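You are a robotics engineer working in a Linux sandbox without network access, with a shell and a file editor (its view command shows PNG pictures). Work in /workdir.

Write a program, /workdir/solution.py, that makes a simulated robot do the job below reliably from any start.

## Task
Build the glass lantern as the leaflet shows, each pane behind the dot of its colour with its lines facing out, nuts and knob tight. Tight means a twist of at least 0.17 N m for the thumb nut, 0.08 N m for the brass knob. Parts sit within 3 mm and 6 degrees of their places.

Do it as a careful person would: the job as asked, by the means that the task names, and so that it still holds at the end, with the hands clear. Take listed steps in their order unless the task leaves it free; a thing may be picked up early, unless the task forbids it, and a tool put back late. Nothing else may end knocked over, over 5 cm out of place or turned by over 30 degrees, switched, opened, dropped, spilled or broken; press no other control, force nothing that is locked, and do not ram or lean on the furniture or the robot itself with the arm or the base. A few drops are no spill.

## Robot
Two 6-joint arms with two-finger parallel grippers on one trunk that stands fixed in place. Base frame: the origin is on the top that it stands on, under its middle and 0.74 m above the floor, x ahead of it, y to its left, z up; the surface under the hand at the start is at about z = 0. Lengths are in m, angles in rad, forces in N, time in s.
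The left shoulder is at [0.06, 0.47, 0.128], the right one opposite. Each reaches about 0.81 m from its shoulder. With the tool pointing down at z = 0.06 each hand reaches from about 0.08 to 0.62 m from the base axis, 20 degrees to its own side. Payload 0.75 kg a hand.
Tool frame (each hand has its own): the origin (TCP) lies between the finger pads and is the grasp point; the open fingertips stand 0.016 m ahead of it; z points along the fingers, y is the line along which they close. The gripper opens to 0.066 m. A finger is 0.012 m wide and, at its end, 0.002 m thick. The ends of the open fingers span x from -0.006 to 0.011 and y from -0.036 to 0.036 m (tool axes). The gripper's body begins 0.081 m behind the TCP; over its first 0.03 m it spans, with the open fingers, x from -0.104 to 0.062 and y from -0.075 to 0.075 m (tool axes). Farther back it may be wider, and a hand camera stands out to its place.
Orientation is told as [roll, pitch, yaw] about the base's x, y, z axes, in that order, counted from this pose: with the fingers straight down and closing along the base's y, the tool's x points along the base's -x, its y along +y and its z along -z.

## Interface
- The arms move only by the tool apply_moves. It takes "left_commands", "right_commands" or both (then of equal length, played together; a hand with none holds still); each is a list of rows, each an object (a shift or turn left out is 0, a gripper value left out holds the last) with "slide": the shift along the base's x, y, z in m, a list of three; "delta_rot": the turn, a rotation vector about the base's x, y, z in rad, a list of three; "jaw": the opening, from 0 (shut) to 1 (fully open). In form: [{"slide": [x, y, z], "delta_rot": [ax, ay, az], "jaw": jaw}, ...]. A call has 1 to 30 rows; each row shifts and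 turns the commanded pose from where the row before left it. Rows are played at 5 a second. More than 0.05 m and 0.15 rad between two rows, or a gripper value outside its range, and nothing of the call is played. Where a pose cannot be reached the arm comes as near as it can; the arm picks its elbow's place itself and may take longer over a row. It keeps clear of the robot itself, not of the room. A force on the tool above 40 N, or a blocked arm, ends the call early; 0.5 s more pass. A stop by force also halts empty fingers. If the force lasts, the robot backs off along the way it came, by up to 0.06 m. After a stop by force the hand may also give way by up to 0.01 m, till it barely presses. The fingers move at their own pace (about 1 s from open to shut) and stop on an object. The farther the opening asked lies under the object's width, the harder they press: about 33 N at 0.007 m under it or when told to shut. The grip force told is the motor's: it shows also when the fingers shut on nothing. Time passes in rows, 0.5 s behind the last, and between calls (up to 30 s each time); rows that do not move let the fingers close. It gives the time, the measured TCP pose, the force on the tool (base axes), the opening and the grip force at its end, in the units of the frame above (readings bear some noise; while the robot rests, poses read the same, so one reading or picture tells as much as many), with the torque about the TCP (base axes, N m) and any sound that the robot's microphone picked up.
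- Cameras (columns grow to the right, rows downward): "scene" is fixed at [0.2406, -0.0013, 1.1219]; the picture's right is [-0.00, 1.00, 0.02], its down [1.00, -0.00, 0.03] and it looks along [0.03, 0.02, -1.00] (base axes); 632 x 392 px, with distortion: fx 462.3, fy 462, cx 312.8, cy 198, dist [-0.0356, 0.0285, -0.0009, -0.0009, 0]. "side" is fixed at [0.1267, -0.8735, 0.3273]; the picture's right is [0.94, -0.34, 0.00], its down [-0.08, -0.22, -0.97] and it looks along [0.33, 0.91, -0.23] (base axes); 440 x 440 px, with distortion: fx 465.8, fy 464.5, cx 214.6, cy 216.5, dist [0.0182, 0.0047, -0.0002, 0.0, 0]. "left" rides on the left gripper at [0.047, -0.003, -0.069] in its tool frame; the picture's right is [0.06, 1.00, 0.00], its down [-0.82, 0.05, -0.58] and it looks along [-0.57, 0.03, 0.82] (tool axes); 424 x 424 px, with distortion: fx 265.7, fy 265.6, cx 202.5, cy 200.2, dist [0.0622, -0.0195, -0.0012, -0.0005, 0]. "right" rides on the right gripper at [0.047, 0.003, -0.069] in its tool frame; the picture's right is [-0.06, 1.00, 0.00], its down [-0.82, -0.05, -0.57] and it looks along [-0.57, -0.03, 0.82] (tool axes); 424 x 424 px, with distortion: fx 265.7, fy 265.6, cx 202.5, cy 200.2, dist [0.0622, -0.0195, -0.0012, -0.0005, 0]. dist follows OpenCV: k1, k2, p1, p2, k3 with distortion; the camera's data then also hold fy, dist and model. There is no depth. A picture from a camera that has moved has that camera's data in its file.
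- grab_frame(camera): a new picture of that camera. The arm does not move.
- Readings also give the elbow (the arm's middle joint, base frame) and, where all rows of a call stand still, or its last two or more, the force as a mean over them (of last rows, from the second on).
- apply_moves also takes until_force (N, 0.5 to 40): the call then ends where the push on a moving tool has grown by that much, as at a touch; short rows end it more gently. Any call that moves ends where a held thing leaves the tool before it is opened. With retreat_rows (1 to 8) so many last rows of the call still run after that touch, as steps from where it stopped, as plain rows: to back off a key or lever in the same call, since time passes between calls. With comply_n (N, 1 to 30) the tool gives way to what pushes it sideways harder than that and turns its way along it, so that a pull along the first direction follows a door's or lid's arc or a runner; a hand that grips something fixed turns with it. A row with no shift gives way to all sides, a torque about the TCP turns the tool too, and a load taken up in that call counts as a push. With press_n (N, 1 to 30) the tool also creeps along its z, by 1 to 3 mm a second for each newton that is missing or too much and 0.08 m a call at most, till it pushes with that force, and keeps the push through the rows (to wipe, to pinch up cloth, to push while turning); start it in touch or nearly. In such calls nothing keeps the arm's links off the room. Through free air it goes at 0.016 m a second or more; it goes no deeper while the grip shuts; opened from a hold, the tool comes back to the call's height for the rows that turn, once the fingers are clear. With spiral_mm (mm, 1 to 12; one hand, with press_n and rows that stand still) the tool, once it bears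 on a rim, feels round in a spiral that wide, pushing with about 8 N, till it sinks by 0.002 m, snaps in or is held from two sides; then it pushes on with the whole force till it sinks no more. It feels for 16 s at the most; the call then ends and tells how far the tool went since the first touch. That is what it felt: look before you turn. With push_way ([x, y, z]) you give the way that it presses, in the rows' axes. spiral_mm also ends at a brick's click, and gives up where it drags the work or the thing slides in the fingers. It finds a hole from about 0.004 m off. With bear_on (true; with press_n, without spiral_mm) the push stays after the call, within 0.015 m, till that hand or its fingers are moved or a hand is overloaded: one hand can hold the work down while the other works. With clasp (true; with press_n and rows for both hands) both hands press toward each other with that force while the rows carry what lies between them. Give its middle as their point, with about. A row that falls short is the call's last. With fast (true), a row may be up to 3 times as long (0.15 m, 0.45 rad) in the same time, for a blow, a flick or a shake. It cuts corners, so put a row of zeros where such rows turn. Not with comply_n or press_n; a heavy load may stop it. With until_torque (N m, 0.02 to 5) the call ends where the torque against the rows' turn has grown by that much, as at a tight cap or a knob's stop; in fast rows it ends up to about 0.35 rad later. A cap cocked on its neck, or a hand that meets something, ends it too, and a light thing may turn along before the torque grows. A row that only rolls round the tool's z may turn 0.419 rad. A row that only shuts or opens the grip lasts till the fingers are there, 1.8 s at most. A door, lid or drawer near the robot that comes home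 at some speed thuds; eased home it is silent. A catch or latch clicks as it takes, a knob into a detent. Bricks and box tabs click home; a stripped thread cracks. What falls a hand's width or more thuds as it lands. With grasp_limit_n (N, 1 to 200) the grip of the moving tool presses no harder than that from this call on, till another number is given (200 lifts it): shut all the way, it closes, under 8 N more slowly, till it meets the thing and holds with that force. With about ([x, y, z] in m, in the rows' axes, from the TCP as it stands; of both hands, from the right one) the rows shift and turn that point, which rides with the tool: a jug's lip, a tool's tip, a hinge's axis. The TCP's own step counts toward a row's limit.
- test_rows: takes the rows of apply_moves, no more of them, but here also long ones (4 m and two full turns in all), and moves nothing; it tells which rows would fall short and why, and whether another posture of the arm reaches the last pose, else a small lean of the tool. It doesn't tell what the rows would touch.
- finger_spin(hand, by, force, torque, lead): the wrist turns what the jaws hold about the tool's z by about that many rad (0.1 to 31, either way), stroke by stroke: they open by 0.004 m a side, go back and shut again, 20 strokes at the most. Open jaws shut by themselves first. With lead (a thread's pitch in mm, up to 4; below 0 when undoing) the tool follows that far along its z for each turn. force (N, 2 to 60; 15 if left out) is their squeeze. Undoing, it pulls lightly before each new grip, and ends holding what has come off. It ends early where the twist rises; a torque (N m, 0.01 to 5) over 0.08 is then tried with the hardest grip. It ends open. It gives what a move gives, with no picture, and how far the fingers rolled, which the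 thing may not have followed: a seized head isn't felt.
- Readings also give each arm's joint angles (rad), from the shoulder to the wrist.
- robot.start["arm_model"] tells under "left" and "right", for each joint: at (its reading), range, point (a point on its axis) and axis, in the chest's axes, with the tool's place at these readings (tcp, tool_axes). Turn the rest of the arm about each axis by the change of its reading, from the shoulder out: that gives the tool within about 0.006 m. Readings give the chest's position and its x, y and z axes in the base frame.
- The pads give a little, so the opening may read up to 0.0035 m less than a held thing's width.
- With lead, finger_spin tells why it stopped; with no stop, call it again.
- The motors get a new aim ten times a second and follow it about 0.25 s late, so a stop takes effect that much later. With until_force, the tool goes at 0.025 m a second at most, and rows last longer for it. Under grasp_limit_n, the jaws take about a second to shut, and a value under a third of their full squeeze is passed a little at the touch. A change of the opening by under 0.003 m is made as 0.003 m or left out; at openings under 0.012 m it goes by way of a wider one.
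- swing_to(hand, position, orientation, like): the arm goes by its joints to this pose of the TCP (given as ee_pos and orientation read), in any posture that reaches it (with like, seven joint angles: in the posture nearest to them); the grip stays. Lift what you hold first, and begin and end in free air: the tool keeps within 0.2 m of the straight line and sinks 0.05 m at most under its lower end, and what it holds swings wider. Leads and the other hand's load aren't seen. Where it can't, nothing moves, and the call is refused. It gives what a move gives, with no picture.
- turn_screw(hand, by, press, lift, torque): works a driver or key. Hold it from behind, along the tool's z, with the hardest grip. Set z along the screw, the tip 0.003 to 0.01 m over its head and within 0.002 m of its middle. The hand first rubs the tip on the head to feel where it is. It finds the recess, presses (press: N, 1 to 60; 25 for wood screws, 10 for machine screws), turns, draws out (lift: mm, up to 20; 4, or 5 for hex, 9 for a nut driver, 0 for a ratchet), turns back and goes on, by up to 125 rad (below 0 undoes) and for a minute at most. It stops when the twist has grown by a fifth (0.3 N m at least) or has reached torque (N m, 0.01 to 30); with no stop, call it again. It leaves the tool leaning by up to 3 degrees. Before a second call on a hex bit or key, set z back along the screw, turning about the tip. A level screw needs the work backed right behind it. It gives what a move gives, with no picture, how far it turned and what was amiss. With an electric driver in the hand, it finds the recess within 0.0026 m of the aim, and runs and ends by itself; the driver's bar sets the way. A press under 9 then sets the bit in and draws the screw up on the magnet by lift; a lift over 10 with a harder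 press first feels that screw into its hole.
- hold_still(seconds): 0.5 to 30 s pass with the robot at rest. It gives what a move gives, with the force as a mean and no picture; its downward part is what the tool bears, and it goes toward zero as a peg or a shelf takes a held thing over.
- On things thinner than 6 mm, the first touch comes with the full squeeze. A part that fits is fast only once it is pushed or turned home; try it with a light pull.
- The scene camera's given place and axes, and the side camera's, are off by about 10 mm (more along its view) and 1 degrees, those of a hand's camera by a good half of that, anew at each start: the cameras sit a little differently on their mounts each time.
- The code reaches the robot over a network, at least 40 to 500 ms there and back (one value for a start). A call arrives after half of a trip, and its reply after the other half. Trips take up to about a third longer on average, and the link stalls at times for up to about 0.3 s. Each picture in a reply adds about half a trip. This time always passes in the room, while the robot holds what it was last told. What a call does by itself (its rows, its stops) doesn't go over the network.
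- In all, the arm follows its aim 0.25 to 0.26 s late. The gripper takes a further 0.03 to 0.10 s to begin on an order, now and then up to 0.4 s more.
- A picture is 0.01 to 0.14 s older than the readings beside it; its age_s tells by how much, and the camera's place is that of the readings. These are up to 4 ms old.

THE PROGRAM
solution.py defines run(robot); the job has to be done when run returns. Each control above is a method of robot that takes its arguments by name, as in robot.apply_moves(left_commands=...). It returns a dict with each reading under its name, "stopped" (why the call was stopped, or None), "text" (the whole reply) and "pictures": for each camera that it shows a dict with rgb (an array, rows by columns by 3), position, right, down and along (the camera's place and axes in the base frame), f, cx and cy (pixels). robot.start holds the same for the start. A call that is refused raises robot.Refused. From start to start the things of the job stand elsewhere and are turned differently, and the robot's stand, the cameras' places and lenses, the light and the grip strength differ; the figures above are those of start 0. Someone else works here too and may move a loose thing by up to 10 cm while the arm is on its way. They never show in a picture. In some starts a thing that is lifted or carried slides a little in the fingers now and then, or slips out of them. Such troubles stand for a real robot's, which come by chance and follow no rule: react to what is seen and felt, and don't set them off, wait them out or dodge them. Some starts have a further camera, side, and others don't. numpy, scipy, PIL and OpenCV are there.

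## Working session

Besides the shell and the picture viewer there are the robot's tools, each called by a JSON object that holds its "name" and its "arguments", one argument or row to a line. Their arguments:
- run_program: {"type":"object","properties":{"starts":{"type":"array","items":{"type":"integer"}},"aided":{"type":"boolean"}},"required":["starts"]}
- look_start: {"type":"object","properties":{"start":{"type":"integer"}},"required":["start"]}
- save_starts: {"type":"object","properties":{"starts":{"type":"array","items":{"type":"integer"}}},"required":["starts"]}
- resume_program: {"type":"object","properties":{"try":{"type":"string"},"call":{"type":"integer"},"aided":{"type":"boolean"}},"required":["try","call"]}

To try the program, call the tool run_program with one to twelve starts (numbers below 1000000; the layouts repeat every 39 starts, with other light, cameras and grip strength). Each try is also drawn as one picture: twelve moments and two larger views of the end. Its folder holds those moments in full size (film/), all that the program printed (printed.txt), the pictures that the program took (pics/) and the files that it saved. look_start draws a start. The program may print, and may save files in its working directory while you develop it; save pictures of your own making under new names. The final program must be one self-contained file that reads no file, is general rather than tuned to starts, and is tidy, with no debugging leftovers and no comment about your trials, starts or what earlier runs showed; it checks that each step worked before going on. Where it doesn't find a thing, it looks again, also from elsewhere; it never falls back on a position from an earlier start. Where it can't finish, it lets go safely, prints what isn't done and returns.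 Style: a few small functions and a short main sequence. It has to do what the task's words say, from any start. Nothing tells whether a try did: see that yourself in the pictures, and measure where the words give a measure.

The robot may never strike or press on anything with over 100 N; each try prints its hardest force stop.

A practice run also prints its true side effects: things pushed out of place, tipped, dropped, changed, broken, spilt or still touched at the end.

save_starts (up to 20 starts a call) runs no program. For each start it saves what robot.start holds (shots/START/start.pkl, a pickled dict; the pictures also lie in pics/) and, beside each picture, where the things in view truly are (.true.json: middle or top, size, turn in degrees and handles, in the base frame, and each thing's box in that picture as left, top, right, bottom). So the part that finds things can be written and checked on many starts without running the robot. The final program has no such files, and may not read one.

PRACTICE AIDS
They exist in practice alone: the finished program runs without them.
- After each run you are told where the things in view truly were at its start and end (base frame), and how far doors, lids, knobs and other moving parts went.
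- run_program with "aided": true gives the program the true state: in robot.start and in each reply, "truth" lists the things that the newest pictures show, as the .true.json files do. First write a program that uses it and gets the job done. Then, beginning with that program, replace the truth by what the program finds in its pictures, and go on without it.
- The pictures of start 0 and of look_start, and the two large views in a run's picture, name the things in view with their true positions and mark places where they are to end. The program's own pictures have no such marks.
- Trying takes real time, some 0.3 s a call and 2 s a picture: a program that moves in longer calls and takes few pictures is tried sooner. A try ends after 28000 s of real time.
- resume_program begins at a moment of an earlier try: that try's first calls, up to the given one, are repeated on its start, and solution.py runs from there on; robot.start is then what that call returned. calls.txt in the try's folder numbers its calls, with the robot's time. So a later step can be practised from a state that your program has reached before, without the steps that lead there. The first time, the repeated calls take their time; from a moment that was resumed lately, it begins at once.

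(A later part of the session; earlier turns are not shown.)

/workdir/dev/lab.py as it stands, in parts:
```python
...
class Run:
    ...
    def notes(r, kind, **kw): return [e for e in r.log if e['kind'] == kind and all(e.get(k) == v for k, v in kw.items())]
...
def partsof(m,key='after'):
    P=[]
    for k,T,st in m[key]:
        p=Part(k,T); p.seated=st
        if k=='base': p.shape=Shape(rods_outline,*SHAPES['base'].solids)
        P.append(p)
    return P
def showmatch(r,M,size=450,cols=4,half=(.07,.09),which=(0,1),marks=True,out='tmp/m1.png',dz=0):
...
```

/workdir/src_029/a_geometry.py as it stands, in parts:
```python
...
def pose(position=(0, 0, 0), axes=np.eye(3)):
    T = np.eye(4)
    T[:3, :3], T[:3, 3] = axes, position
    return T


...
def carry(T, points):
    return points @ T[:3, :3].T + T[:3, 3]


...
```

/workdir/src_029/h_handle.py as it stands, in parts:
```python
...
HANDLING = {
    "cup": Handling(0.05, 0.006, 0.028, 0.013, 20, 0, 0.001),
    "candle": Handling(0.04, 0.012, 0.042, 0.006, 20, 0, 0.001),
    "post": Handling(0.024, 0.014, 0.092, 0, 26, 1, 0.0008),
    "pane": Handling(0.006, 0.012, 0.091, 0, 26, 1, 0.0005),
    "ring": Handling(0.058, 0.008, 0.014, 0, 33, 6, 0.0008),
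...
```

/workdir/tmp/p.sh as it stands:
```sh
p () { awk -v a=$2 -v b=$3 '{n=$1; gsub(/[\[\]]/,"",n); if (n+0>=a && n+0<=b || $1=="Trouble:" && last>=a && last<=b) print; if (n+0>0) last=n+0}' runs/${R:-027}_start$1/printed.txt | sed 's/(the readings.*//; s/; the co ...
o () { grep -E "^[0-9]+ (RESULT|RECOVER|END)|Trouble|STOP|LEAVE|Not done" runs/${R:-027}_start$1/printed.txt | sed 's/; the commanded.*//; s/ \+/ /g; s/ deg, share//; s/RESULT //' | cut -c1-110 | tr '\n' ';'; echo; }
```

View /workdir/tmp/m1.png

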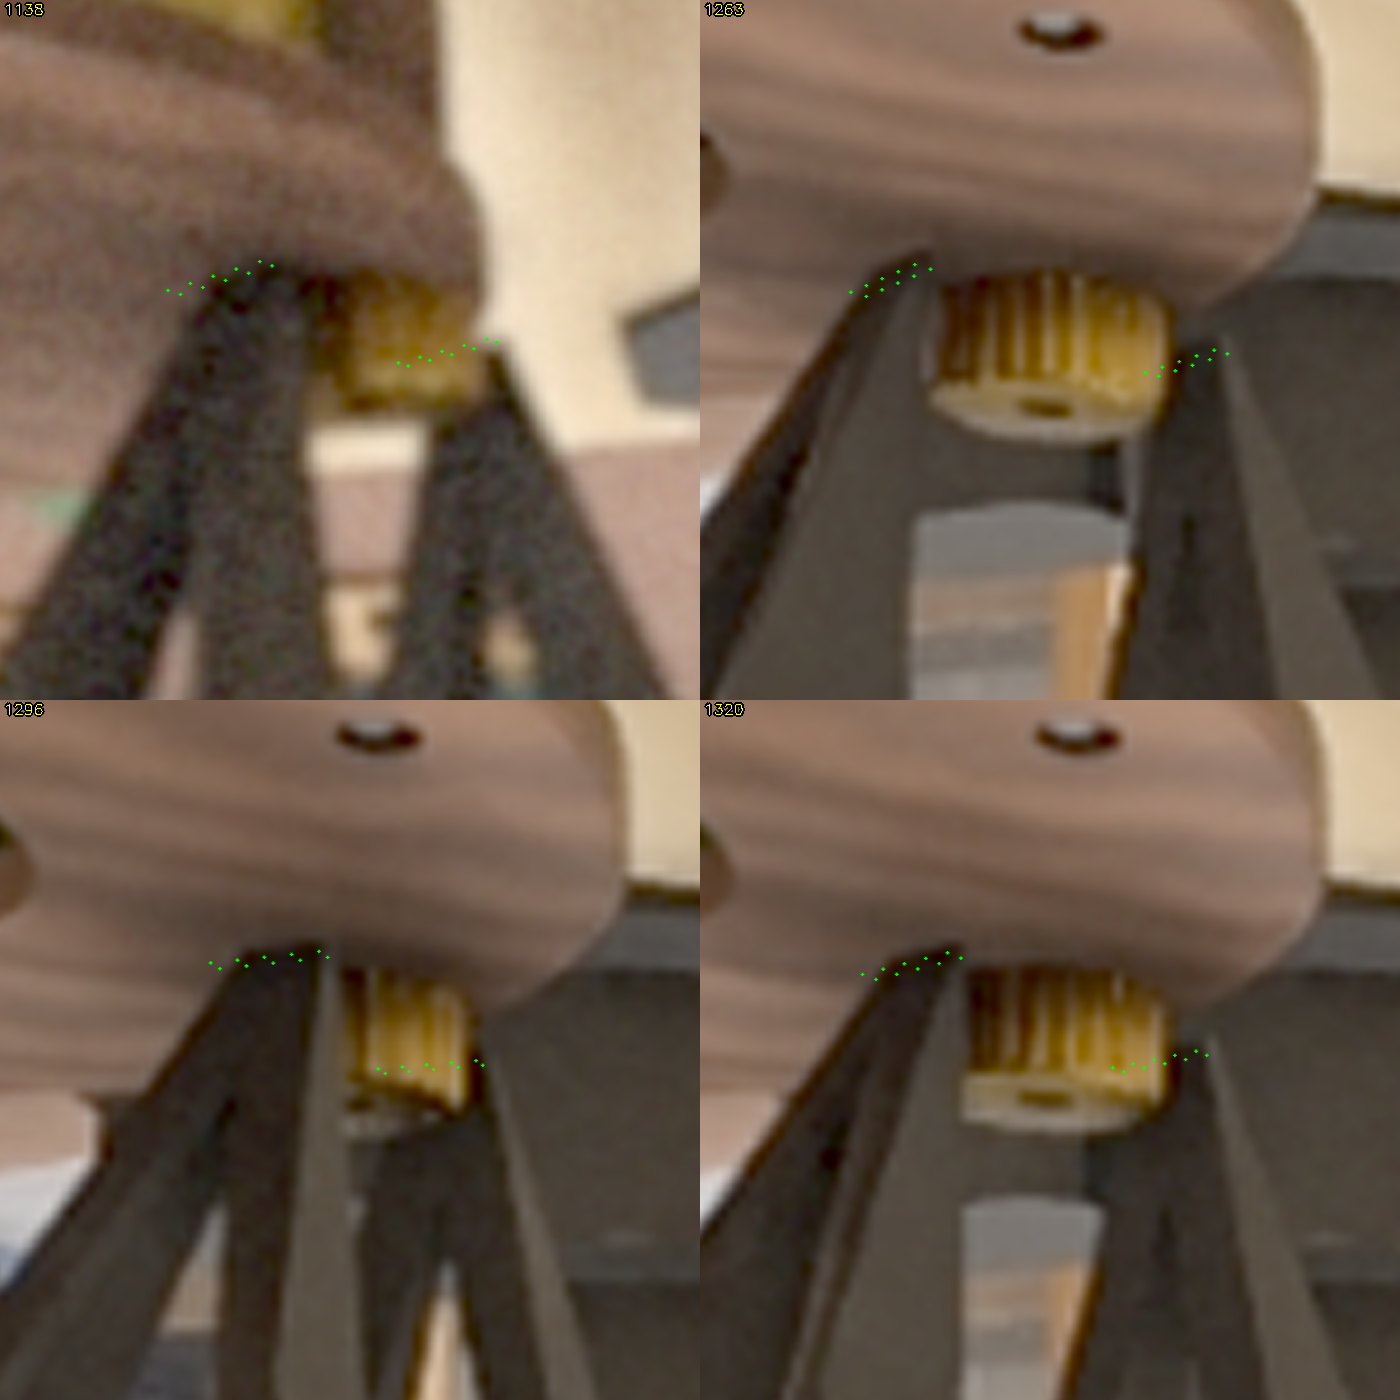

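```bash
cd /workdir
. tmp/p.sh; export R=029; W=120 p 89 469 577 | grep -v WATCH | cut -c1-105
```

```text
 469 M leave 0.81/189 L 0.76/677 off -0.3 0.1 0.7 0.6 tilt 0 0 | part -0.3 -0.1 0.5
469 RESULT post 6 [-0.3 0.1 0.7] 0.6 deg, share 0.81
469 ---- blue pane
 473 _lines/fetch pane 0.69 n[52] -0.5 -2.1 -1.6 0 0 0
 473 LINES 0.573 facing 85
 476 _lines/fetch pane 0.72 n[50] -0.6 2.0 -2.2 0 0 0
 476 LINES 0.067 facing -95
 476 plan pane blue right cost 0.65 lean 0.00 q5 -2.56 -> 0.16 (0.0s)
 478 standing/take pane 0.79 n[96] -0.9 0.1 -0.6 0 0 -0.1
 480 standing/close_in pane 0.73 n[96] -0.1 -0.1 0.2 0 0 0
 482 standing/close_in pane 0.65 n[96] -0.1 -0.1 0.5 0 0 -0.4
 483 grip pane opening 0.0053 off 0.4 -0.2 1.4 
 488 M hover 0.69/112 L 0.83/1026 off -0.8 0.4 127.3 0.2 tilt -0.9 -0.6 | part 0.4 -0.4 2.6
 488 held/hover pane 0.67 n[50, 63] 0.1 -0.1 0 -0.1 -0.1 0.1
 488 M hover 0.65/113 L 0.81/1024 off -0.8 0.4 127.4 0.5 tilt -1.0 -0.7 | part 0 0 0.3
 491 M line_up 0.65/113 L 0.82/921 off -0.4 1.5 106.5 0 tilt 0.2 -0.2 | part -0.1 -0.2 0.7
 491 held/line_up pane 0.67 n[50, 64] 2.6 -4.2 -1.2 -2.5 -1.4 0
 491 M line_up 0.75/114 L 0.81/923 off 1.3 6.1 105.3 -0.2 tilt -2.2 -1.5 | part 0 -0.1 0.1
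 494 M line_up 0.77/113 L 0.83/961 off 0.2 0.8 107.0 -0.4 tilt 0.4 -0.2 | part 0.3 0.3 -0.9
 497 M line_up 0.78/113 L 0.81/964 off -0.9 0.3 106.7 0 tilt 0.1 -0.3 | part 0.3 -0.2 -0.4
 500 M line_up 0.75/113 L 0.82/910 off 1.1 0.5 103.2 0 tilt -0.3 0.2 | part -0.1 -0.2 0.1
 503 M line_up 0.74/113 L 0.83/954 off 0.6 0.4 105.9 -0.2 tilt 0.1 0 | part 0 0.1 0
 503 LINED probe [0. 0.] off [0.57 0.36 4.54] turn -0.2 tilt [ 0.1 -0. ] [12. 18.7 6.5]
 506 M lower 0.81/107 L 0.80/930 off -0.8 0.8 101.3 -0.3 tilt 1.5 -1.0 | part 0.7 0.5 -0.7
 509 M line_up 0.69/103 L 0.82/889 off 1.0 0.1 101.0 0 tilt -1.0 0.2 | part -0.2 -1.4 0
 509 held/line_up pane 0.74 n[37, 58] 0 0 0 0 0 -0.1
 509 M line_up 0.75/95 L 0.81/889 off 1.1 0.1 101.0 -0.1 tilt -1.0 0.2 | part 0 0 0
 512 M line_up 0.75/101 L 0.83/956 off -0.1 0.2 105.9 -0.2 tilt 0 -0.5 | part 0.4 -0.3 0.2
 512 LINED probe [0. 0.] off [-0.11 0.17 4.48] turn -0.2 tilt [ 0. -0.5] [ 9.8 17.6 4.9]
 515 M lower 0.81/89 L 0.80/931 off -1.2 0.8 100.7 -0.6 tilt 0.6 -1.0 | part 0.4 -0.4 -0.7
 518 M line_up 0.78/101 L 0.81/981 off -1.1 0.9 112.3 -0.3 tilt 0 -0.2 | part -0.1 -0.5 0.4
 521 M line_up 0.76/100 L 0.81/957 off -0.1 0.3 105.0 0 tilt -0.2 0.2 | part -0.4 0.1 -0.1
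 521 LINED probe [0. 1.] off [-0.14 0.3 3.62] turn 0 tilt [-0.2 0.2] [ 9.3 18. 5.5]
 524 M lower 0.73/90 L 0.82/930 off -0.8 0.4 100.7 -0.3 tilt 0.9 -0.3 | part 0.2 -0.2 -0.1
 527 M line_up 0.70/101 L 0.82/953 off 1.3 -0.5 106.0 0.3 tilt -0.4 0.2 | part -0.8 -1.0 0.2
 527 held/line_up pane 0.70 n[37, 64] 0.1 -0.1 0 0 0 -0.1
 527 M line_up 0.72/101 L 0.81/953 off 1.4 -0.3 105.9 0.2 tilt -0.5 0.3 | part -0.1 -0.2 0
 530 M line_up 0.78/100 L 0.79/952 off -0.5 0.4 105.4 0 tilt -0.1 -0.6 | part 1.1 -0.3 -0.2
 533 M line_up 0.74/100 L 0.80/927 off 0.6 -0.1 103.3 -0.3 tilt -0.4 0 | part 0.4 -0.3 0.3
 536 M line_up 0.72/100 L 0.82/945 off -1.3 -0.1 106.1 -0.6 tilt 0 -0.5 | part 0.3 0.4 -0.5
 536 held/line_up pane 0.72 n[36, 64] 0.1 -0.2 -0.1 -0.1 -0.1 -0.1
 536 M line_up 0.69/100 L 0.82/944 off -1.2 0.2 106.0 -0.8 tilt -0.1 -0.6 | part 0.1 -0.1 0
 539 M line_up 0.69/100 L 0.81/957 off 0.4 -1.9 105.2 -0.1 tilt 0.5 0.6 | part -0.9 0.7 0
 539 held/line_up pane 0.72 n[37, 64] -0.4 0.4 0.1 0.3 0.3 0
 539 M line_up 0.74/101 L 0.81/959 off 0.4 -2.5 105.4 -0.2 tilt 0.8 1.0 | part -0.1 0 -0.1
 542 M line_up 0.68/100 L 0.82/946 off 0.2 0.1 104.7 -0.1 tilt -0.5 -0.6 | part 0.9 -1.1 0
 542 held/line_up pane 0.68 n[36, 64] 0.1 -0.1 0 0 -0.1 0
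 542 M line_up 0.68/100 L 0.81/952 off 0.2 0.2 104.6 -0.1 tilt -0.5 -0.6 | part 0.1 0 0
 545 M line_up 0.72/100 L 0.81/973 off 0.4 1.0 106.8 -0.3 tilt -0.5 -0.4 | part 0.4 -0.7 0.1
 545 held/line_up pane 0.70 n[36, 64] 0 -0.1 0 0 0 -0.1
 545 M line_up 0.71/100 L 0.81/973 off 0.5 1.2 106.8 -0.4 tilt -0.5 -0.4 | part 0 0 0
 548 M line_up 0.63/100 L 0.81/939 off 1.4 0.1 104.0 0.2 tilt -0.8 0 | part 0.2 -1.1 -0.6
 548 held/line_up pane 0.60 n[36, 64] 0.1 0 -0.1 0 0 0
 548 M line_up 0.61/100 L 0.81/940 off 1.4 0.1 104.0 0.2 tilt -0.8 0 | part 0 0 0
 551 M line_up 0.65/100 L 0.82/958 off -0.9 0.6 106.1 -0.3 tilt 0.2 -0.9 | part 1.2 0 0.3
 551 held/line_up pane 0.64 n[36, 64] 0.5 -0.3 -0.1 -0.2 -0.3 0
 551 M line_up 0.68/100 L 0.82/962 off -0.9 1.3 105.9 -0.4 tilt 0.1 -1.0 | part 0.1 -0.1 -0.1
 554 M line_up 0.67/100 L 0.82/941 off 1.8 0.2 103.7 0.1 tilt -0.3 0.3 | part -0.4 -0.4 0
 554 held/line_up pane 0.67 n[36, 64] 0 0 0 0 0 0
 554 M line_up 0.68/100 L 0.81/943 off 1.8 0.3 103.7 0.1 tilt -0.4 0.2 | part 0 0 0
 557 M line_up 0.65/100 L 0.80/961 off 1.6 0.1 104.6 0.1 tilt -1.2 -0.3 | part 0.4 -1.6 -0.2
 557 held/line_up pane 0.66 n[36, 64] 0.1 -0.1 -0.1 -0.1 -0.1 0
 557 M line_up 0.66/100 L 0.81/960 off 1.6 0.2 104.5 0.1 tilt -1.2 -0.4 | part 0 0 0
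 560 M line_up 0.70/100 L 0.81/963 off -1.1 0.2 105.8 -0.2 tilt 0.5 -0.4 | part 0.7 0.7 0.3
 560 held/line_up pane 0.70 n[36, 64] 0 0 0 0 0 -0.1
 560 M line_up 0.70/100 L 0.81/966 off -1.1 0.2 105.8 -0.4 tilt 0.6 -0.4 | part 0.1 0.1 0
 560 LINED probe [-0. -1.] off [-1.11 0.21 4.36] turn -0.4 tilt [ 0.6 -0.4] [10.5 17.6 5.7]
 563 M lower 0.61/86 L 0.81/901 off -0.9 0.7 91.7 -0.2 tilt 0.1 -0.4 | part -0.1 -0.7 -1.0
 566 M lower 0.63/77 L 0.81/837 off 1.6 -2.1 70.4 -0.1 tilt 0 1.4 | part -2.1 0 0.1
 569 M lower 0.79/38 L 0.82/656 off -4.3 -10.8 4.8 0.7 tilt 1.8 0.1 | part -0.4 -0.4 1.7
 572 M lower 0.67/28 L 0.85/650 off -5.1 -11.4 0.6 0.5 tilt 2.3 -0.2 | part 0.6 1.5 0.9
 576 M leave 0.36/50 L 0.80/861 off 0 0.3 0 -0.9 tilt 0 0 | part 0 -0.3 -0.4
576 RESULT blue pane [-0. 0.3 -0. ] -0.9 deg, share 0.36
576 ---- purple pane
```

```bash
cd /workdir; cat > tmp/a.py <<'E'
from dev.lab import *
r=Run('029_start89'); A=r.notes('match'); M=[m for m in A if m['call']==491]+[m for m in A if m['call'] in (506,576)]
showmatch(r,M,size=380,cols=4,half=(.06,.06),dz=.01)
E
./py tmp/a.py
```

```text
(no output)
```

View /workdir/tmp/m1.png

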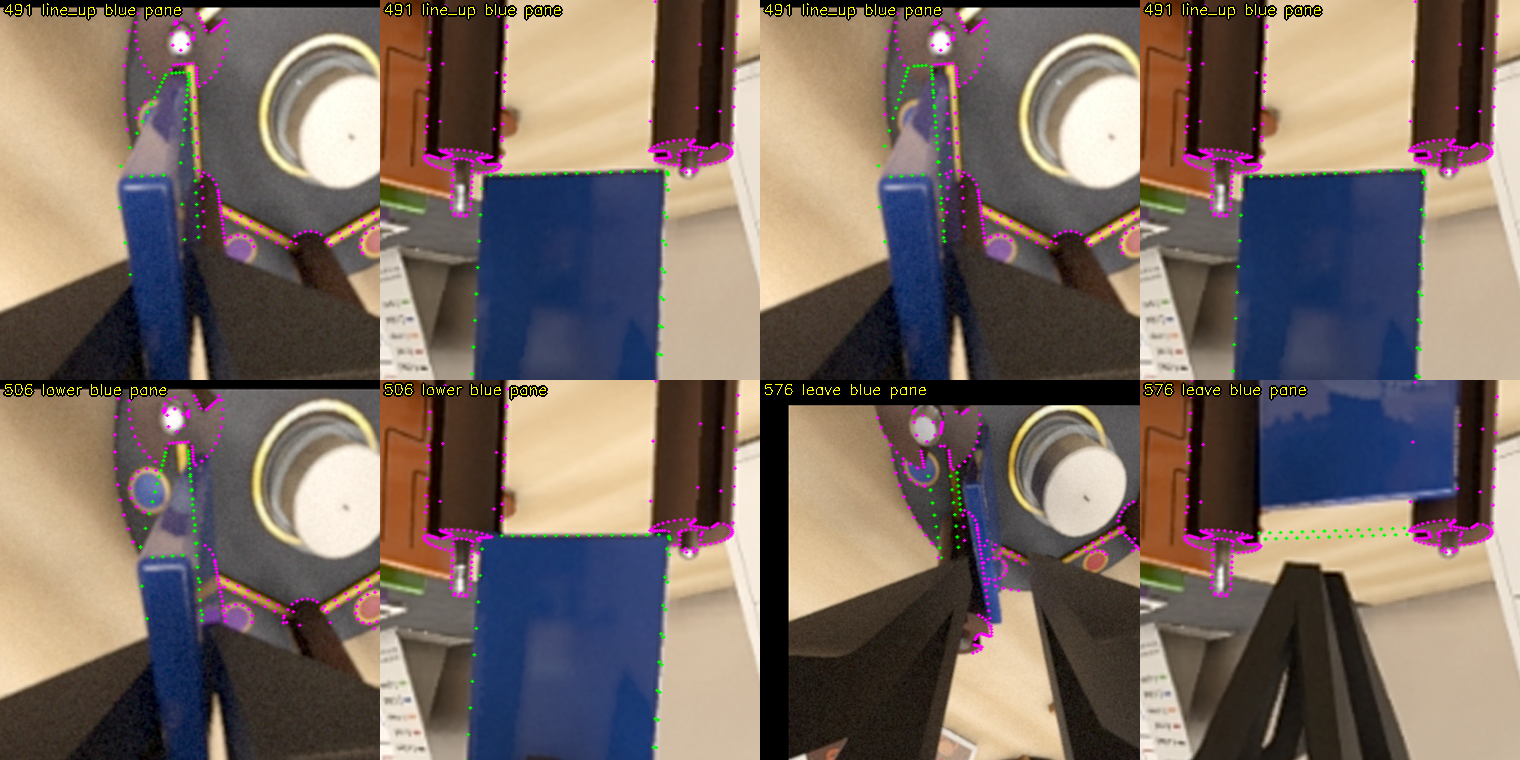

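```bash
cd /workdir; . tmp/p.sh; export R=029; f () { W=120 p $1 $2 $3 | grep -E "LINED|held/|M lower|grip|RESULT|plan" | sed 's/ L [0-9./]*//; s/| part.*//; s/probe //' | cut -c1-80; }; f 91 403 510; f 93 401 529; cat runs/02[89]_start*/printed.txt | grep RESULT | awk '{k=($3=="top"||$3=="thumb")?$4:($4=="pane"?"pane":$3); a[k]=a[k]" "$NF} END{for(k in a){n=split(a[k],v," "); asort(v); s=""; for(i=1;i<=n&&i<=9;i++) s=s" "v[i]; print k,n,s,"... median",v[int(n/2)+1]}}'
```

```text
 410 grip post opening 0.0222 off -0.8 0.3 0.5 
 416 held/hover post 0.73 n[110, 45] 0.6 4.3 -13.7 0.8 0 -1.9
 431 LINED [0. 0.] off [-0.14 0.41 4.64] turn 0.1 tilt [0.2 0.1] [ 8.8 -26.7 10.
 434 M lower 0.84/160 off -1.8 0.2 123.9 0.4 tilt -1.0 -0.3 
 437 LINED [0. 0.] off [0.62 0.24 2.09] turn 0.2 tilt [-0.1 -0.1] [ 9.4 -27.4 9.
 440 M lower 0.83/159 off 0.1 0.3 123.4 0.7 tilt -1.1 -0.2 
 446 LINED [0. 1.] off [0.23 1.37 4.25] turn 0.1 tilt [-0. -0.] [ 7.2 -22.6 7.4]
 449 M lower 0.83/157 off -0.2 1.4 122.8 0.2 tilt -0.8 -0.1 
 455 LINED [-0. -1.] off [ 0.03 -1.01 4.32] turn 0 tilt [0.1 0.1] [ 9.2 -27.4 10
 458 M lower 0.84/152 off -1.8 -1.8 123.4 0.8 tilt -1.0 -0.1 
 473 LINED [1. 0.] off [1.27 0.77 3.39] turn -0.2 tilt [ 0.3 -0. ] [ 9.8 -27.7 9
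 476 M lower 0.86/153 off -0.1 -0.4 123.1 0.1 tilt -0.9 -0.5 
 488 LINED [-1. 0.] off [-0.54 0.6 3.37] turn -0.1 tilt [0.1 0.2] [ 8.3 -27.5 10
 491 M lower 0.85/160 off -3.0 -1.3 123.6 0.3 tilt -1.6 -0.5 
 497 LINED [0.7 0.7] off [0.72 0.67 2.31] turn 0.3 tilt [-0.2 0.2] [ 7. -20.3 5.
 500 M lower 0.83/157 off -0.8 -0.2 112.9 0.6 tilt -1.2 0.2 
 503 M lower 0.87/154 off -0.8 0 93.4 -0.6 tilt -0.9 -0.6 
 506 M lower 0.91/132 off -0.3 -0.4 -0.4 -0.1 tilt 0.3 -0.2 
510 RESULT post 4 [-0.7 -0.1 -0.2] -0.2 deg, share 0.94
 510 plan post left cost 0.67 lean 0.46 q5 -2.32 -> -2.38 (0.1s)
 510 plan post left cost 0.94 lean 0.46 q5 1.72 -> 2.44 (0.1s)
 408 grip post opening 0.0215 off -0.1 -0.2 1.9 
 423 LINED [0. 0.] off [-0.73 -0.23 3.01] turn -0.2 tilt [-0.1 -0.1] [ 11.9 -29.
 426 M lower 0.97/131 off -0.9 -0.6 112.8 -0.1 tilt -0.1 -0.4 
 429 LINED [0. 0.] off [-0.1 -0.41 1.97] turn 0.1 tilt [ 0.4 -0. ] [ 11.7 -28.1 
 432 M lower 0.95/131 off -0.6 -0.4 112.8 0.3 tilt 0 -0.4 
 444 LINED [0. 1.] off [0.52 0.52 2.97] turn 0 tilt [-0. 0.1] [ 11. -27.6 7.9]
 447 M lower 0.93/131 off 0.5 0.3 112.8 0.2 tilt -0.7 -0.2 
 456 LINED [-0. -1.] off [-0.14 -0.94 3.55] turn 0.1 tilt [0. 0.1] [ 12.1 -25.8 
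 459 M lower 0.94/131 off -0.8 -0.5 112.9 -0.2 tilt -0.6 -0.1 
 465 LINED [1. 0.] off [0.58 0.09 3.99] turn 0.1 tilt [-0.2 0.2] [ 11. -26.5 8.2
 468 M lower 0.95/131 off 0.1 0.1 112.9 0.1 tilt -0.8 -0.2 
 483 LINED [-1. 0.] off [-0.13 0.09 2.81] turn 0.1 tilt [0.1 0.2] [ 12.4 -25.9 8
 486 M lower 0.95/131 off 0.1 0.8 112.9 0.3 tilt -0.5 -0.1 
 492 LINED [0.7 0.7] off [0.14 1.32 2.62] turn 0.2 tilt [-0.3 0.1] [ 12.5 -25.3 
 495 M lower 0.97/131 off -0.1 2.1 112.9 0.3 tilt -0.8 -0.1 
 498 LINED [-0.7 -0.7] off [-0.63 -1.12 2.38] turn -0.1 tilt [ 0. -0.] [ 8.9 -22
 501 M lower 0.94/133 off 0.7 -1.7 108.6 -0.2 tilt 1.1 0.1 
 507 LINED [-0.7 0.7] off [-0.84 -0.01 3.23] turn -0.1 tilt [0.1 0.3] [ 11.4 -24
 510 M lower 0.95/135 off -0.9 0 112.8 0.2 tilt 0.1 0.1 
 516 LINED [ 0.7 -0.7] off [ 0.82 -0.94 2.75] turn -0.1 tilt [0.2 0.1] [ 9.4 -19
 519 M lower 0.95/136 off 0.9 -1.2 98.6 0.1 tilt 0.5 -0.1 
 522 M lower 0.87/148 off 1.1 -0.9 77.3 0.4 tilt 1.1 0.6 
 525 M lower 0.92/162 off -0.1 -1.1 -0.1 0.2 tilt 0.1 -0.2 
529 RESULT post 5 [-0.1 -0.6 -0.3] 0.4 deg, share 0.91
 529 plan post left cost 0.55 lean 0.35 q5 -1.91 -> -2.63 (0.1s)
cap 5  0.81 0.89 0.90 0.92 0.95 ... median 0.90
nut 19  0.77 0.84 0.86 0.86 0.87 0.87 0.87 0.90 0.90 ... median 0.90
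ring 12  0.74 0.79 0.79 0.81 0.83 0.87 0.89 0.89 0.90 ... median 0.89
candle 14  0.78 0.80 0.80 0.82 0.82 0.83 0.83 0.85 0.85 ... median 0.85
knob 5  0.76 0.79 0.80 0.82 0.82 ... median 0.80
cup 14  0.57 0.62 0.63 0.67 0.69 0.69 0.72 0.75 0.75 ... median 0.75
post 84  0.69 0.71 0.71 0.72 0.72 0.74 0.74 0.75 0.75 ... median 0.85
pane 76  0.36 0.61 0.62 0.62 0.66 0.67 0.68 0.69 0.72 ... median 0.83
```

```bash
cd /workdir; . tmp/p.sh; export R=029; W=120 p 97 984 1635 | grep -E "LINED|held/|grip|RESULT|plan|roll|Trouble|STOCK|standing|start_thread" | grep -v "roll -0.35" | sed 's/ L [0-9./]*//; s/| part.*//; s/probe //; s/opening //; s/ moved//' | cut -c1-90 | head -75
```

```text
 986 standing/take nut 0.95 n[65] 1.3 -0.5 -1.1 0 0 0
 988 standing/close_in nut 0.01 n[65] 0.1 0.2 0 0 0 0
 988 grip nut 0.0472 off 0.8 0 -21.6 
Trouble: the nut is no longer where it was seen
1059 STOCK complete 7s cap(414,-213,0) nut(185,222,14) nut(223,299,13) knob(411,-292,0)
 1059 plan nut left cost 0.48 lean 0.00 q5 -0.05 -> 0.08 (0.1s)
 1059 plan nut left cost 0.48 lean 0.00 q5 -0.02 -> 0.08 (0.1s)
 1063 standing/take nut 0.93 n[65] 1.7 -1.0 -1.8 0 0 0
 1065 standing/close_in nut 0.74 n[64] 0 -0.1 -0.1 0 0 0
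 1067 standing/close_in nut 0.66 n[65] 0.4 -0.2 -0.2 0 0 0
 1068 grip nut 0.0239 off 1.4 -0.4 1.2 
 1076 held/line_up nut 0.64 n[38, 30] 0 0 0 0 0 0
 1076 LINED [0. 0.] off [-0.1 0.68 10.57] turn 0 tilt [-0.5 0.1] [ 1.9 -21.7 4.2]
 1078 roll 1.26 did 1.26 [ 0.8 1.5 -0.4] torque 0.05 [-0.2 5.8 2.2] 0.0224
 1080 M start_thread 0.83/57 off 0.3 0.1 5.7 0 tilt 0.8 0.6 
 1089 grip nut 0.0223 off 1.8 -0.5 0.9 h 5.9
 1090 roll 1.58 did 1.57 [ 1.1 1.6 -0.3] torque 0.08 [ 1. -9.1 8.4] 0.0223
 1099 grip nut 0.0223 off 0.5 -0.7 -0.5 h 5.4
 1100 roll 1.57 did 1.56 [-0. 0.2 -0.2] torque 0.06 [-0.1 4.5 -0.3] 0.0223
 1106 grip nut 0.0223 off 0.3 -0.6 0.3 h 5.1
 1107 roll 1.58 did 1.57 [-0.3 -0. -0.4] torque 0.05 [ 0.8 -7.1 5.5] 0.0223
 1113 grip nut 0.0223 off -0.4 0.1 -0.4 h 4.7
 1114 roll 1.58 did 1.58 [-1.2 -1.4 -0.3] torque 0.05 [-2.9 11. 0.2] 0.0223
 1123 grip nut 0.0223 off 1.0 -0.7 -0.8 h 4.8
 1124 roll 1.57 did 1.57 [ 0.6 0.8 -0.3] torque 0.02 [-0.8 13.9 -0.4] 0.0223
 1136 grip nut 0.0223 off 0.2 -0.9 -1.0 h 4.6
 1137 roll 1.56 did 1.55 [-0.1 -0.1 -0.3] torque 0.06 [-1.4 -0.1 3.6] 0.0223
 1152 grip nut 0.0223 off 0.4 -0.8 -0.2 h 4.1
 1153 roll 1.58 did 1.57 [-0. -0. -0.3] torque 0.11 [-0.6 10.1 -0.2] 0.0223
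 1159 grip nut 0.0223 off 0.4 -0.3 -0.4 h 4.1
 1160 roll 1.43 did 1.42 [ 0. 0. -0.2] torque 0.09 [ 0.6 3.2 -0.3] 0.0223
 1166 grip nut 0.0223 off -0.8 -0.7 -0.4 h 3.9
 1167 roll 1.58 did 1.57 [-0.6 -1.4 -0.3] torque 0.08 [-0.1 -5.5 4.8] 0.0223
 1185 grip nut 0.0223 off 0.1 -0.6 0.8 h 3.3
 1186 roll 1.58 did 1.58 [-0.2 -0.8 -0.2] torque 0.05 [-1.4 9.5 0. ] 0.0223
 1192 grip nut 0.0223 off 0.7 -0.7 0.6 h 3.2
 1193 roll 1.58 did 1.57 [-0. 0.2 -0.3] torque 0.04 [0.2 0.1 1.4] 0.0223
 1205 grip nut 0.0223 off -1.2 -0.7 0.9 h 2.9
 1206 roll 1.58 did 1.56 [-1.5 -1.5 -0.2] torque 0.10 [-0.1 -8.6 3. ] 0.0223
 1215 grip nut 0.0223 off 0.7 -0.9 0 h 2.2
 1216 roll 1.58 did 1.57 [-0.4 -0.4 -0.3] torque 0.11 [ 0.6 -9.6 7.6] 0.0223
 1228 grip nut 0.0223 off 0.2 -0.4 -1.8 h 1.6
 1230 roll 1.14 did 1.12 [-0.3 -0.5 -0.2] torque 0.14 [ 0.1 -15. 9.7] 0.0223
 1231 roll 0.00 did 0.00 [-0. -0. 0.] torque 0.03 [-0.7 -2.4 4.1] 0.0223
 1245 grip nut 0.0223 off -0.5 -0.6 2.4 h 1.3
 1247 roll 0.94 did 0.94 [-0.5 -0.6 -0.1] torque 0.06 [ 0. -15.4 11.3] 0.0223
 1253 grip nut 0.0223 off 0.1 -0.8 -0.4 h 1.6
 1255 roll 1.14 did 1.14 [-0.3 -0.3 -0.1] torque 0.05 [-1.1 2.7 0.7] 0.0223
 1261 grip nut 0.0223 off 0.6 0.1 -0.3 h 1.1
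 1263 roll 1.14 did 1.13 [-0.2 -0.3 -0.1] torque 0.04 [ 1.5 -17.9 10.2] 0.0223
 1272 grip nut 0.0223 off -0.1 -0.5 1.0 h 1.1
 1274 roll 1.14 did 1.13 [-0.8 -1.1 -0. ] torque 0.05 [ 1.1 -20.2 14.1] 0.0223
 1289 grip nut 0.0223 off -1.0 -0.2 -1.7 h 1.2
 1291 roll 1.14 did 1.13 [-1.1 -1.5 -0.1] torque 0.06 [ 0.6 -13.9 8. ] 0.0223
 1303 grip nut 0.0223 off 0.7 -0.8 1.7 h 0.9
 1305 roll 1.14 did 1.14 [-0.2 -0.2 -0.1] torque 0.06 [-0.7 -1.4 4.8] 0.0223
 1317 grip nut 0.0223 off 0.1 -0.4 0.9 h 1.1
 1319 roll 1.13 did 1.12 [-0.5 -0.6 -0.1] torque 0.07 [ 0.9 -11.8 9.4] 0.0223
 1331 grip nut 0.0223 off 2.3 0.1 1.2 h 0.6
 1333 roll 1.14 did 1.13 [ 0.2 0.3 -0.1] torque 0.06 [-1.4 11.2 -0.1] 0.0223
 1345 grip nut 0.0223 off -0.7 -0.4 -1.2 h 0.9
 1347 roll 1.13 did 1.13 [-0.8 -1.1 -0.4] torque 0.05 [-0.9 -1.4 2.9] 0.0223
 1365 grip nut 0.0223 off 0 -0.6 0.5 h 0.4
 1367 roll 1.12 did 1.12 [-0.5 -0.6 -0.1] torque 0.08 [ 0.1 -5.7 5.9] 0.0223
 1376 grip nut 0.0223 off 0.4 -0.7 -0.5 h 0.8
 1378 roll 1.13 did 1.13 [-0.1 -0. -0.2] torque 0.02 [-1.4 1.8 3.2] 0.0223
 1384 grip nut 0.0223 off 0.6 -0.1 0.4 h 0.1
 1386 roll 1.13 did 1.13 [-0.2 -0.3 -0.1] torque 0.07 [0.4 1.1 4.3] 0.0223
 1406 grip nut 0.0392 off 0.1 1.5 -5.1 h 0
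Trouble: the fingers do not get round the nut
1478 STOCK complete 7s cap(415,-212,0) nut(186,222,14) knob(411,-292,0)
 1484 M regrip 0.78/131 off 0.4 -0.6 0.7 0 tilt 0 0 
 1488 grip nut 0.0239 off -0.6 -0.5 2.0 h 0.5
 1490 roll 1.46 did 1.46 [-1. -1.3 -0.3] torque 0.03 [-1.6 8.9 -0.3] 0.0239
 1496 grip nut 0.0223 off 0.3 -1.2 2.3 h 0.6
```

```bash
cd /workdir; cat > tmp/a.py <<'E'
from dev.lab import *
r=Run('029_start97')
for m in r.notes('match'):
    if 1380<m['call']<1407 or 1346<m['call']<1366:
        e=m['views'][0]; P=partsof(m)[m['index']]; q=r.replies[m['call']-2][2]
        print(m['call'],(carry(inv(m['seat']),e['tcp'][:3,3])*1e3).round(1),'part',(carry(inv(m['seat']),P.pose[:3,3])*1e3).round(1),e['q'].round(2),np.round(q['left_ft_force']),len(r.replies[m['call']-2][1].get('left_commands',[])))
# scatter of all close_in approaches
import collections
for st in (86,89,90,91,92,93,96,97):
    r=Run('029_start%d'%st); E=collections.defaultdict(list); k=0; last=None
    for m in r.notes('match'):
        if m['tag']!='close_in': continue
        k=k+1 if last==m['call']-3 else 0; last=m['call']
        e=m['views'][0]; P=partsof(m)[m['index']]; d=inv(e['tcp'])[:3,:3]@(e['tcp'][:3,3]-carry(P.pose,(HANDLING[P.kind].height+HANDLING[P.kind].depth)*Z))
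        E[min(k,3)].append((e['tcp'][:3,3]-carry(P.pose,(HANDLING[P.kind].height+HANDLING[P.kind].depth)*Z))*1e3)
    print(st,*['%d:n%d m%s s%s'%(k,len(v),np.mean(v,0).round(1),np.std(v,0).round(1)) for k,v in sorted(E.items())])
E
./py tmp/a.py
```

```text
1352 [ 1.  -0.3 17.3] part [ 0.4 -0.8  0.6] [-1.5   0.73  0.85  0.03  1.54 -1.15] [ 0. -8.  2.] 11
1355 [ 0.1 -1.3 17.5] part [ 0.3 -0.8  0.8] [-1.5   0.73  0.85  0.03  1.53 -1.15] [  2. -15.   5.] 6
1358 [ 0.3  0.  22.5] part [ 0.3 -0.9  0.5] [-1.5   0.73  0.83  0.03  1.55 -1.15] [  0. -11.   6.] 6
1361 [ 1.4 -2.6 21.9] part [ 0.4 -0.8  0.6] [-1.49  0.73  0.84  0.03  1.54 -1.15] [ 1. -9.  5.] 5
1364 [ 0.1 -1.2 19.9] part [ 0.5 -0.9  0.4] [-1.5   0.73  0.84  0.03  1.54 -1.15] [  1. -11.   5.] 5
1383 [ 1.  -0.3 18.9] part [ 0.6 -0.9  0.1] [-1.5   0.73  0.85  0.03  1.54 -1.15] [ 1. -9.  4.] 11
1391 [ 0.1  0.4 15.7] part [ 0.6 -0.9  0.2] [-1.5   0.73  0.86  0.03  1.53 -1.15] [  2. -20.   7.] 11
1394 [ 2.  -1.5 19.7] part [ 0.  -0.7  0.5] [-1.49  0.73  0.85  0.03  1.54 -1.15] [-1. -6.  0.] 6
1397 [ 0.  -0.5 23.7] part [ 0.7 -0.6  0.1] [-1.5   0.73  0.83  0.03  1.55 -1.15] [1. 4. 0.] 5
1400 [ 2.9 -1.7 17.8] part [ 0.2 -0.6  0.5] [-1.49  0.73  0.85  0.04  1.53 -1.15] [ 1. -7.  2.] 5
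1403 [ 0.1  0.3 16.8] part [ 0.5 -0.6  0.7] [-1.5   0.74  0.85  0.03  1.54 -1.15] [  1. -15.   5.] 6
1406 [ 1.5 -0.1 24.1] part [ 0.3 -0.9  0. ] [-1.5   0.72  0.85  0.03  1.54 -1.15] [ 0. -8.  2.] 6
86 0:n12 m[-0.6 -0.9  0.1] s[0.7 1.1 2.1] 1:n9 m[ 0.2  0.5 -1.2] s[0.9 1.4 2. ] 2:n7 m[-0.4  0.2 -0.5] s[0.8 1.1 2.2] 3:n5 m[-0.4  0.8 -0.7] s[0.7 0.4 2. ]
89 0:n32 m[ 0.7 -0.1  0.4] s[1.3 1.5 2.4] 1:n26 m[-0.  -0.  -0.4] s[0.9 1.  2.2] 2:n11 m[0.2 0.2 0. ] s[0.8 1.  1.6] 3:n5 m[-0.  -0.1 -1.1] s[0.6 0.8 1.8]
90 0:n36 m[ 0.5  0.5 -0.4] s[1.  1.2 1.7] 1:n22 m[0.1 0.3 0.6] s[0.8 0.9 1.7] 2:n8 m[0.  0.4 0. ] s[0.6 0.4 1.1] 3:n3 m[ 0.3  0.3 -0.2] s[0.3 0.3 3.3]
91 0:n16 m[ 0.1 -0.5 -0.9] s[0.6 0.7 1.5] 1:n11 m[-0.2 -0.1 -1. ] s[0.8 0.9 1.6] 2:n6 m[ 0.   0.3 -1.4] s[0.8 0.5 0.9] 3:n3 m[-1.1  0.1 -0.4] s[0.3 0.5 0.8]
92 0:n38 m[-0.1  0.2 -0.5] s[1.  1.  1.8] 1:n24 m[0.1 0.1 0.2] s[0.7 0.8 2.2] 2:n14 m[-0.1  0.  -1.5] s[0.9 0.8 1.6] 3:n11 m[-0.2  0.3 -0.2] s[0.7 0.6 1.9]
93 0:n27 m[ 0.2  0.3 -0.6] s[0.7 0.9 2. ] 1:n14 m[-0.1 -0.  -0.4] s[1.2 0.6 1.6] 2:n8 m[ 0.2 -0.1  0.2] s[0.8 0.7 1.5] 3:n2 m[ 0.3  0.3 -0.3] s[0.8 0.1 1.6]
96 0:n16 m[-0.1 -0.4 -0. ] s[1.  0.9 2.7] 1:n14 m[-0.1 -0.2 -0.7] s[0.9 0.8 2.6] 2:n10 m[-0.2 -0.3  0. ] s[0.7 0.6 2.5] 3:n9 m[ 0.  -0.2 -0.6] s[0.9 0.9 2.4]
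97 0:n56 m[-0.  -0.2 -0.7] s[1.  1.1 2. ] 1:n39 m[ 0.3 -0.1  0.4] s[1.1 0.8 2.4] 2:n25 m[ 0.1  0.  -0.1] s[0.8 0.8 2.2] 3:n16 m[0.5 0.3 0.5] s[1.  0.6 2.1]
```

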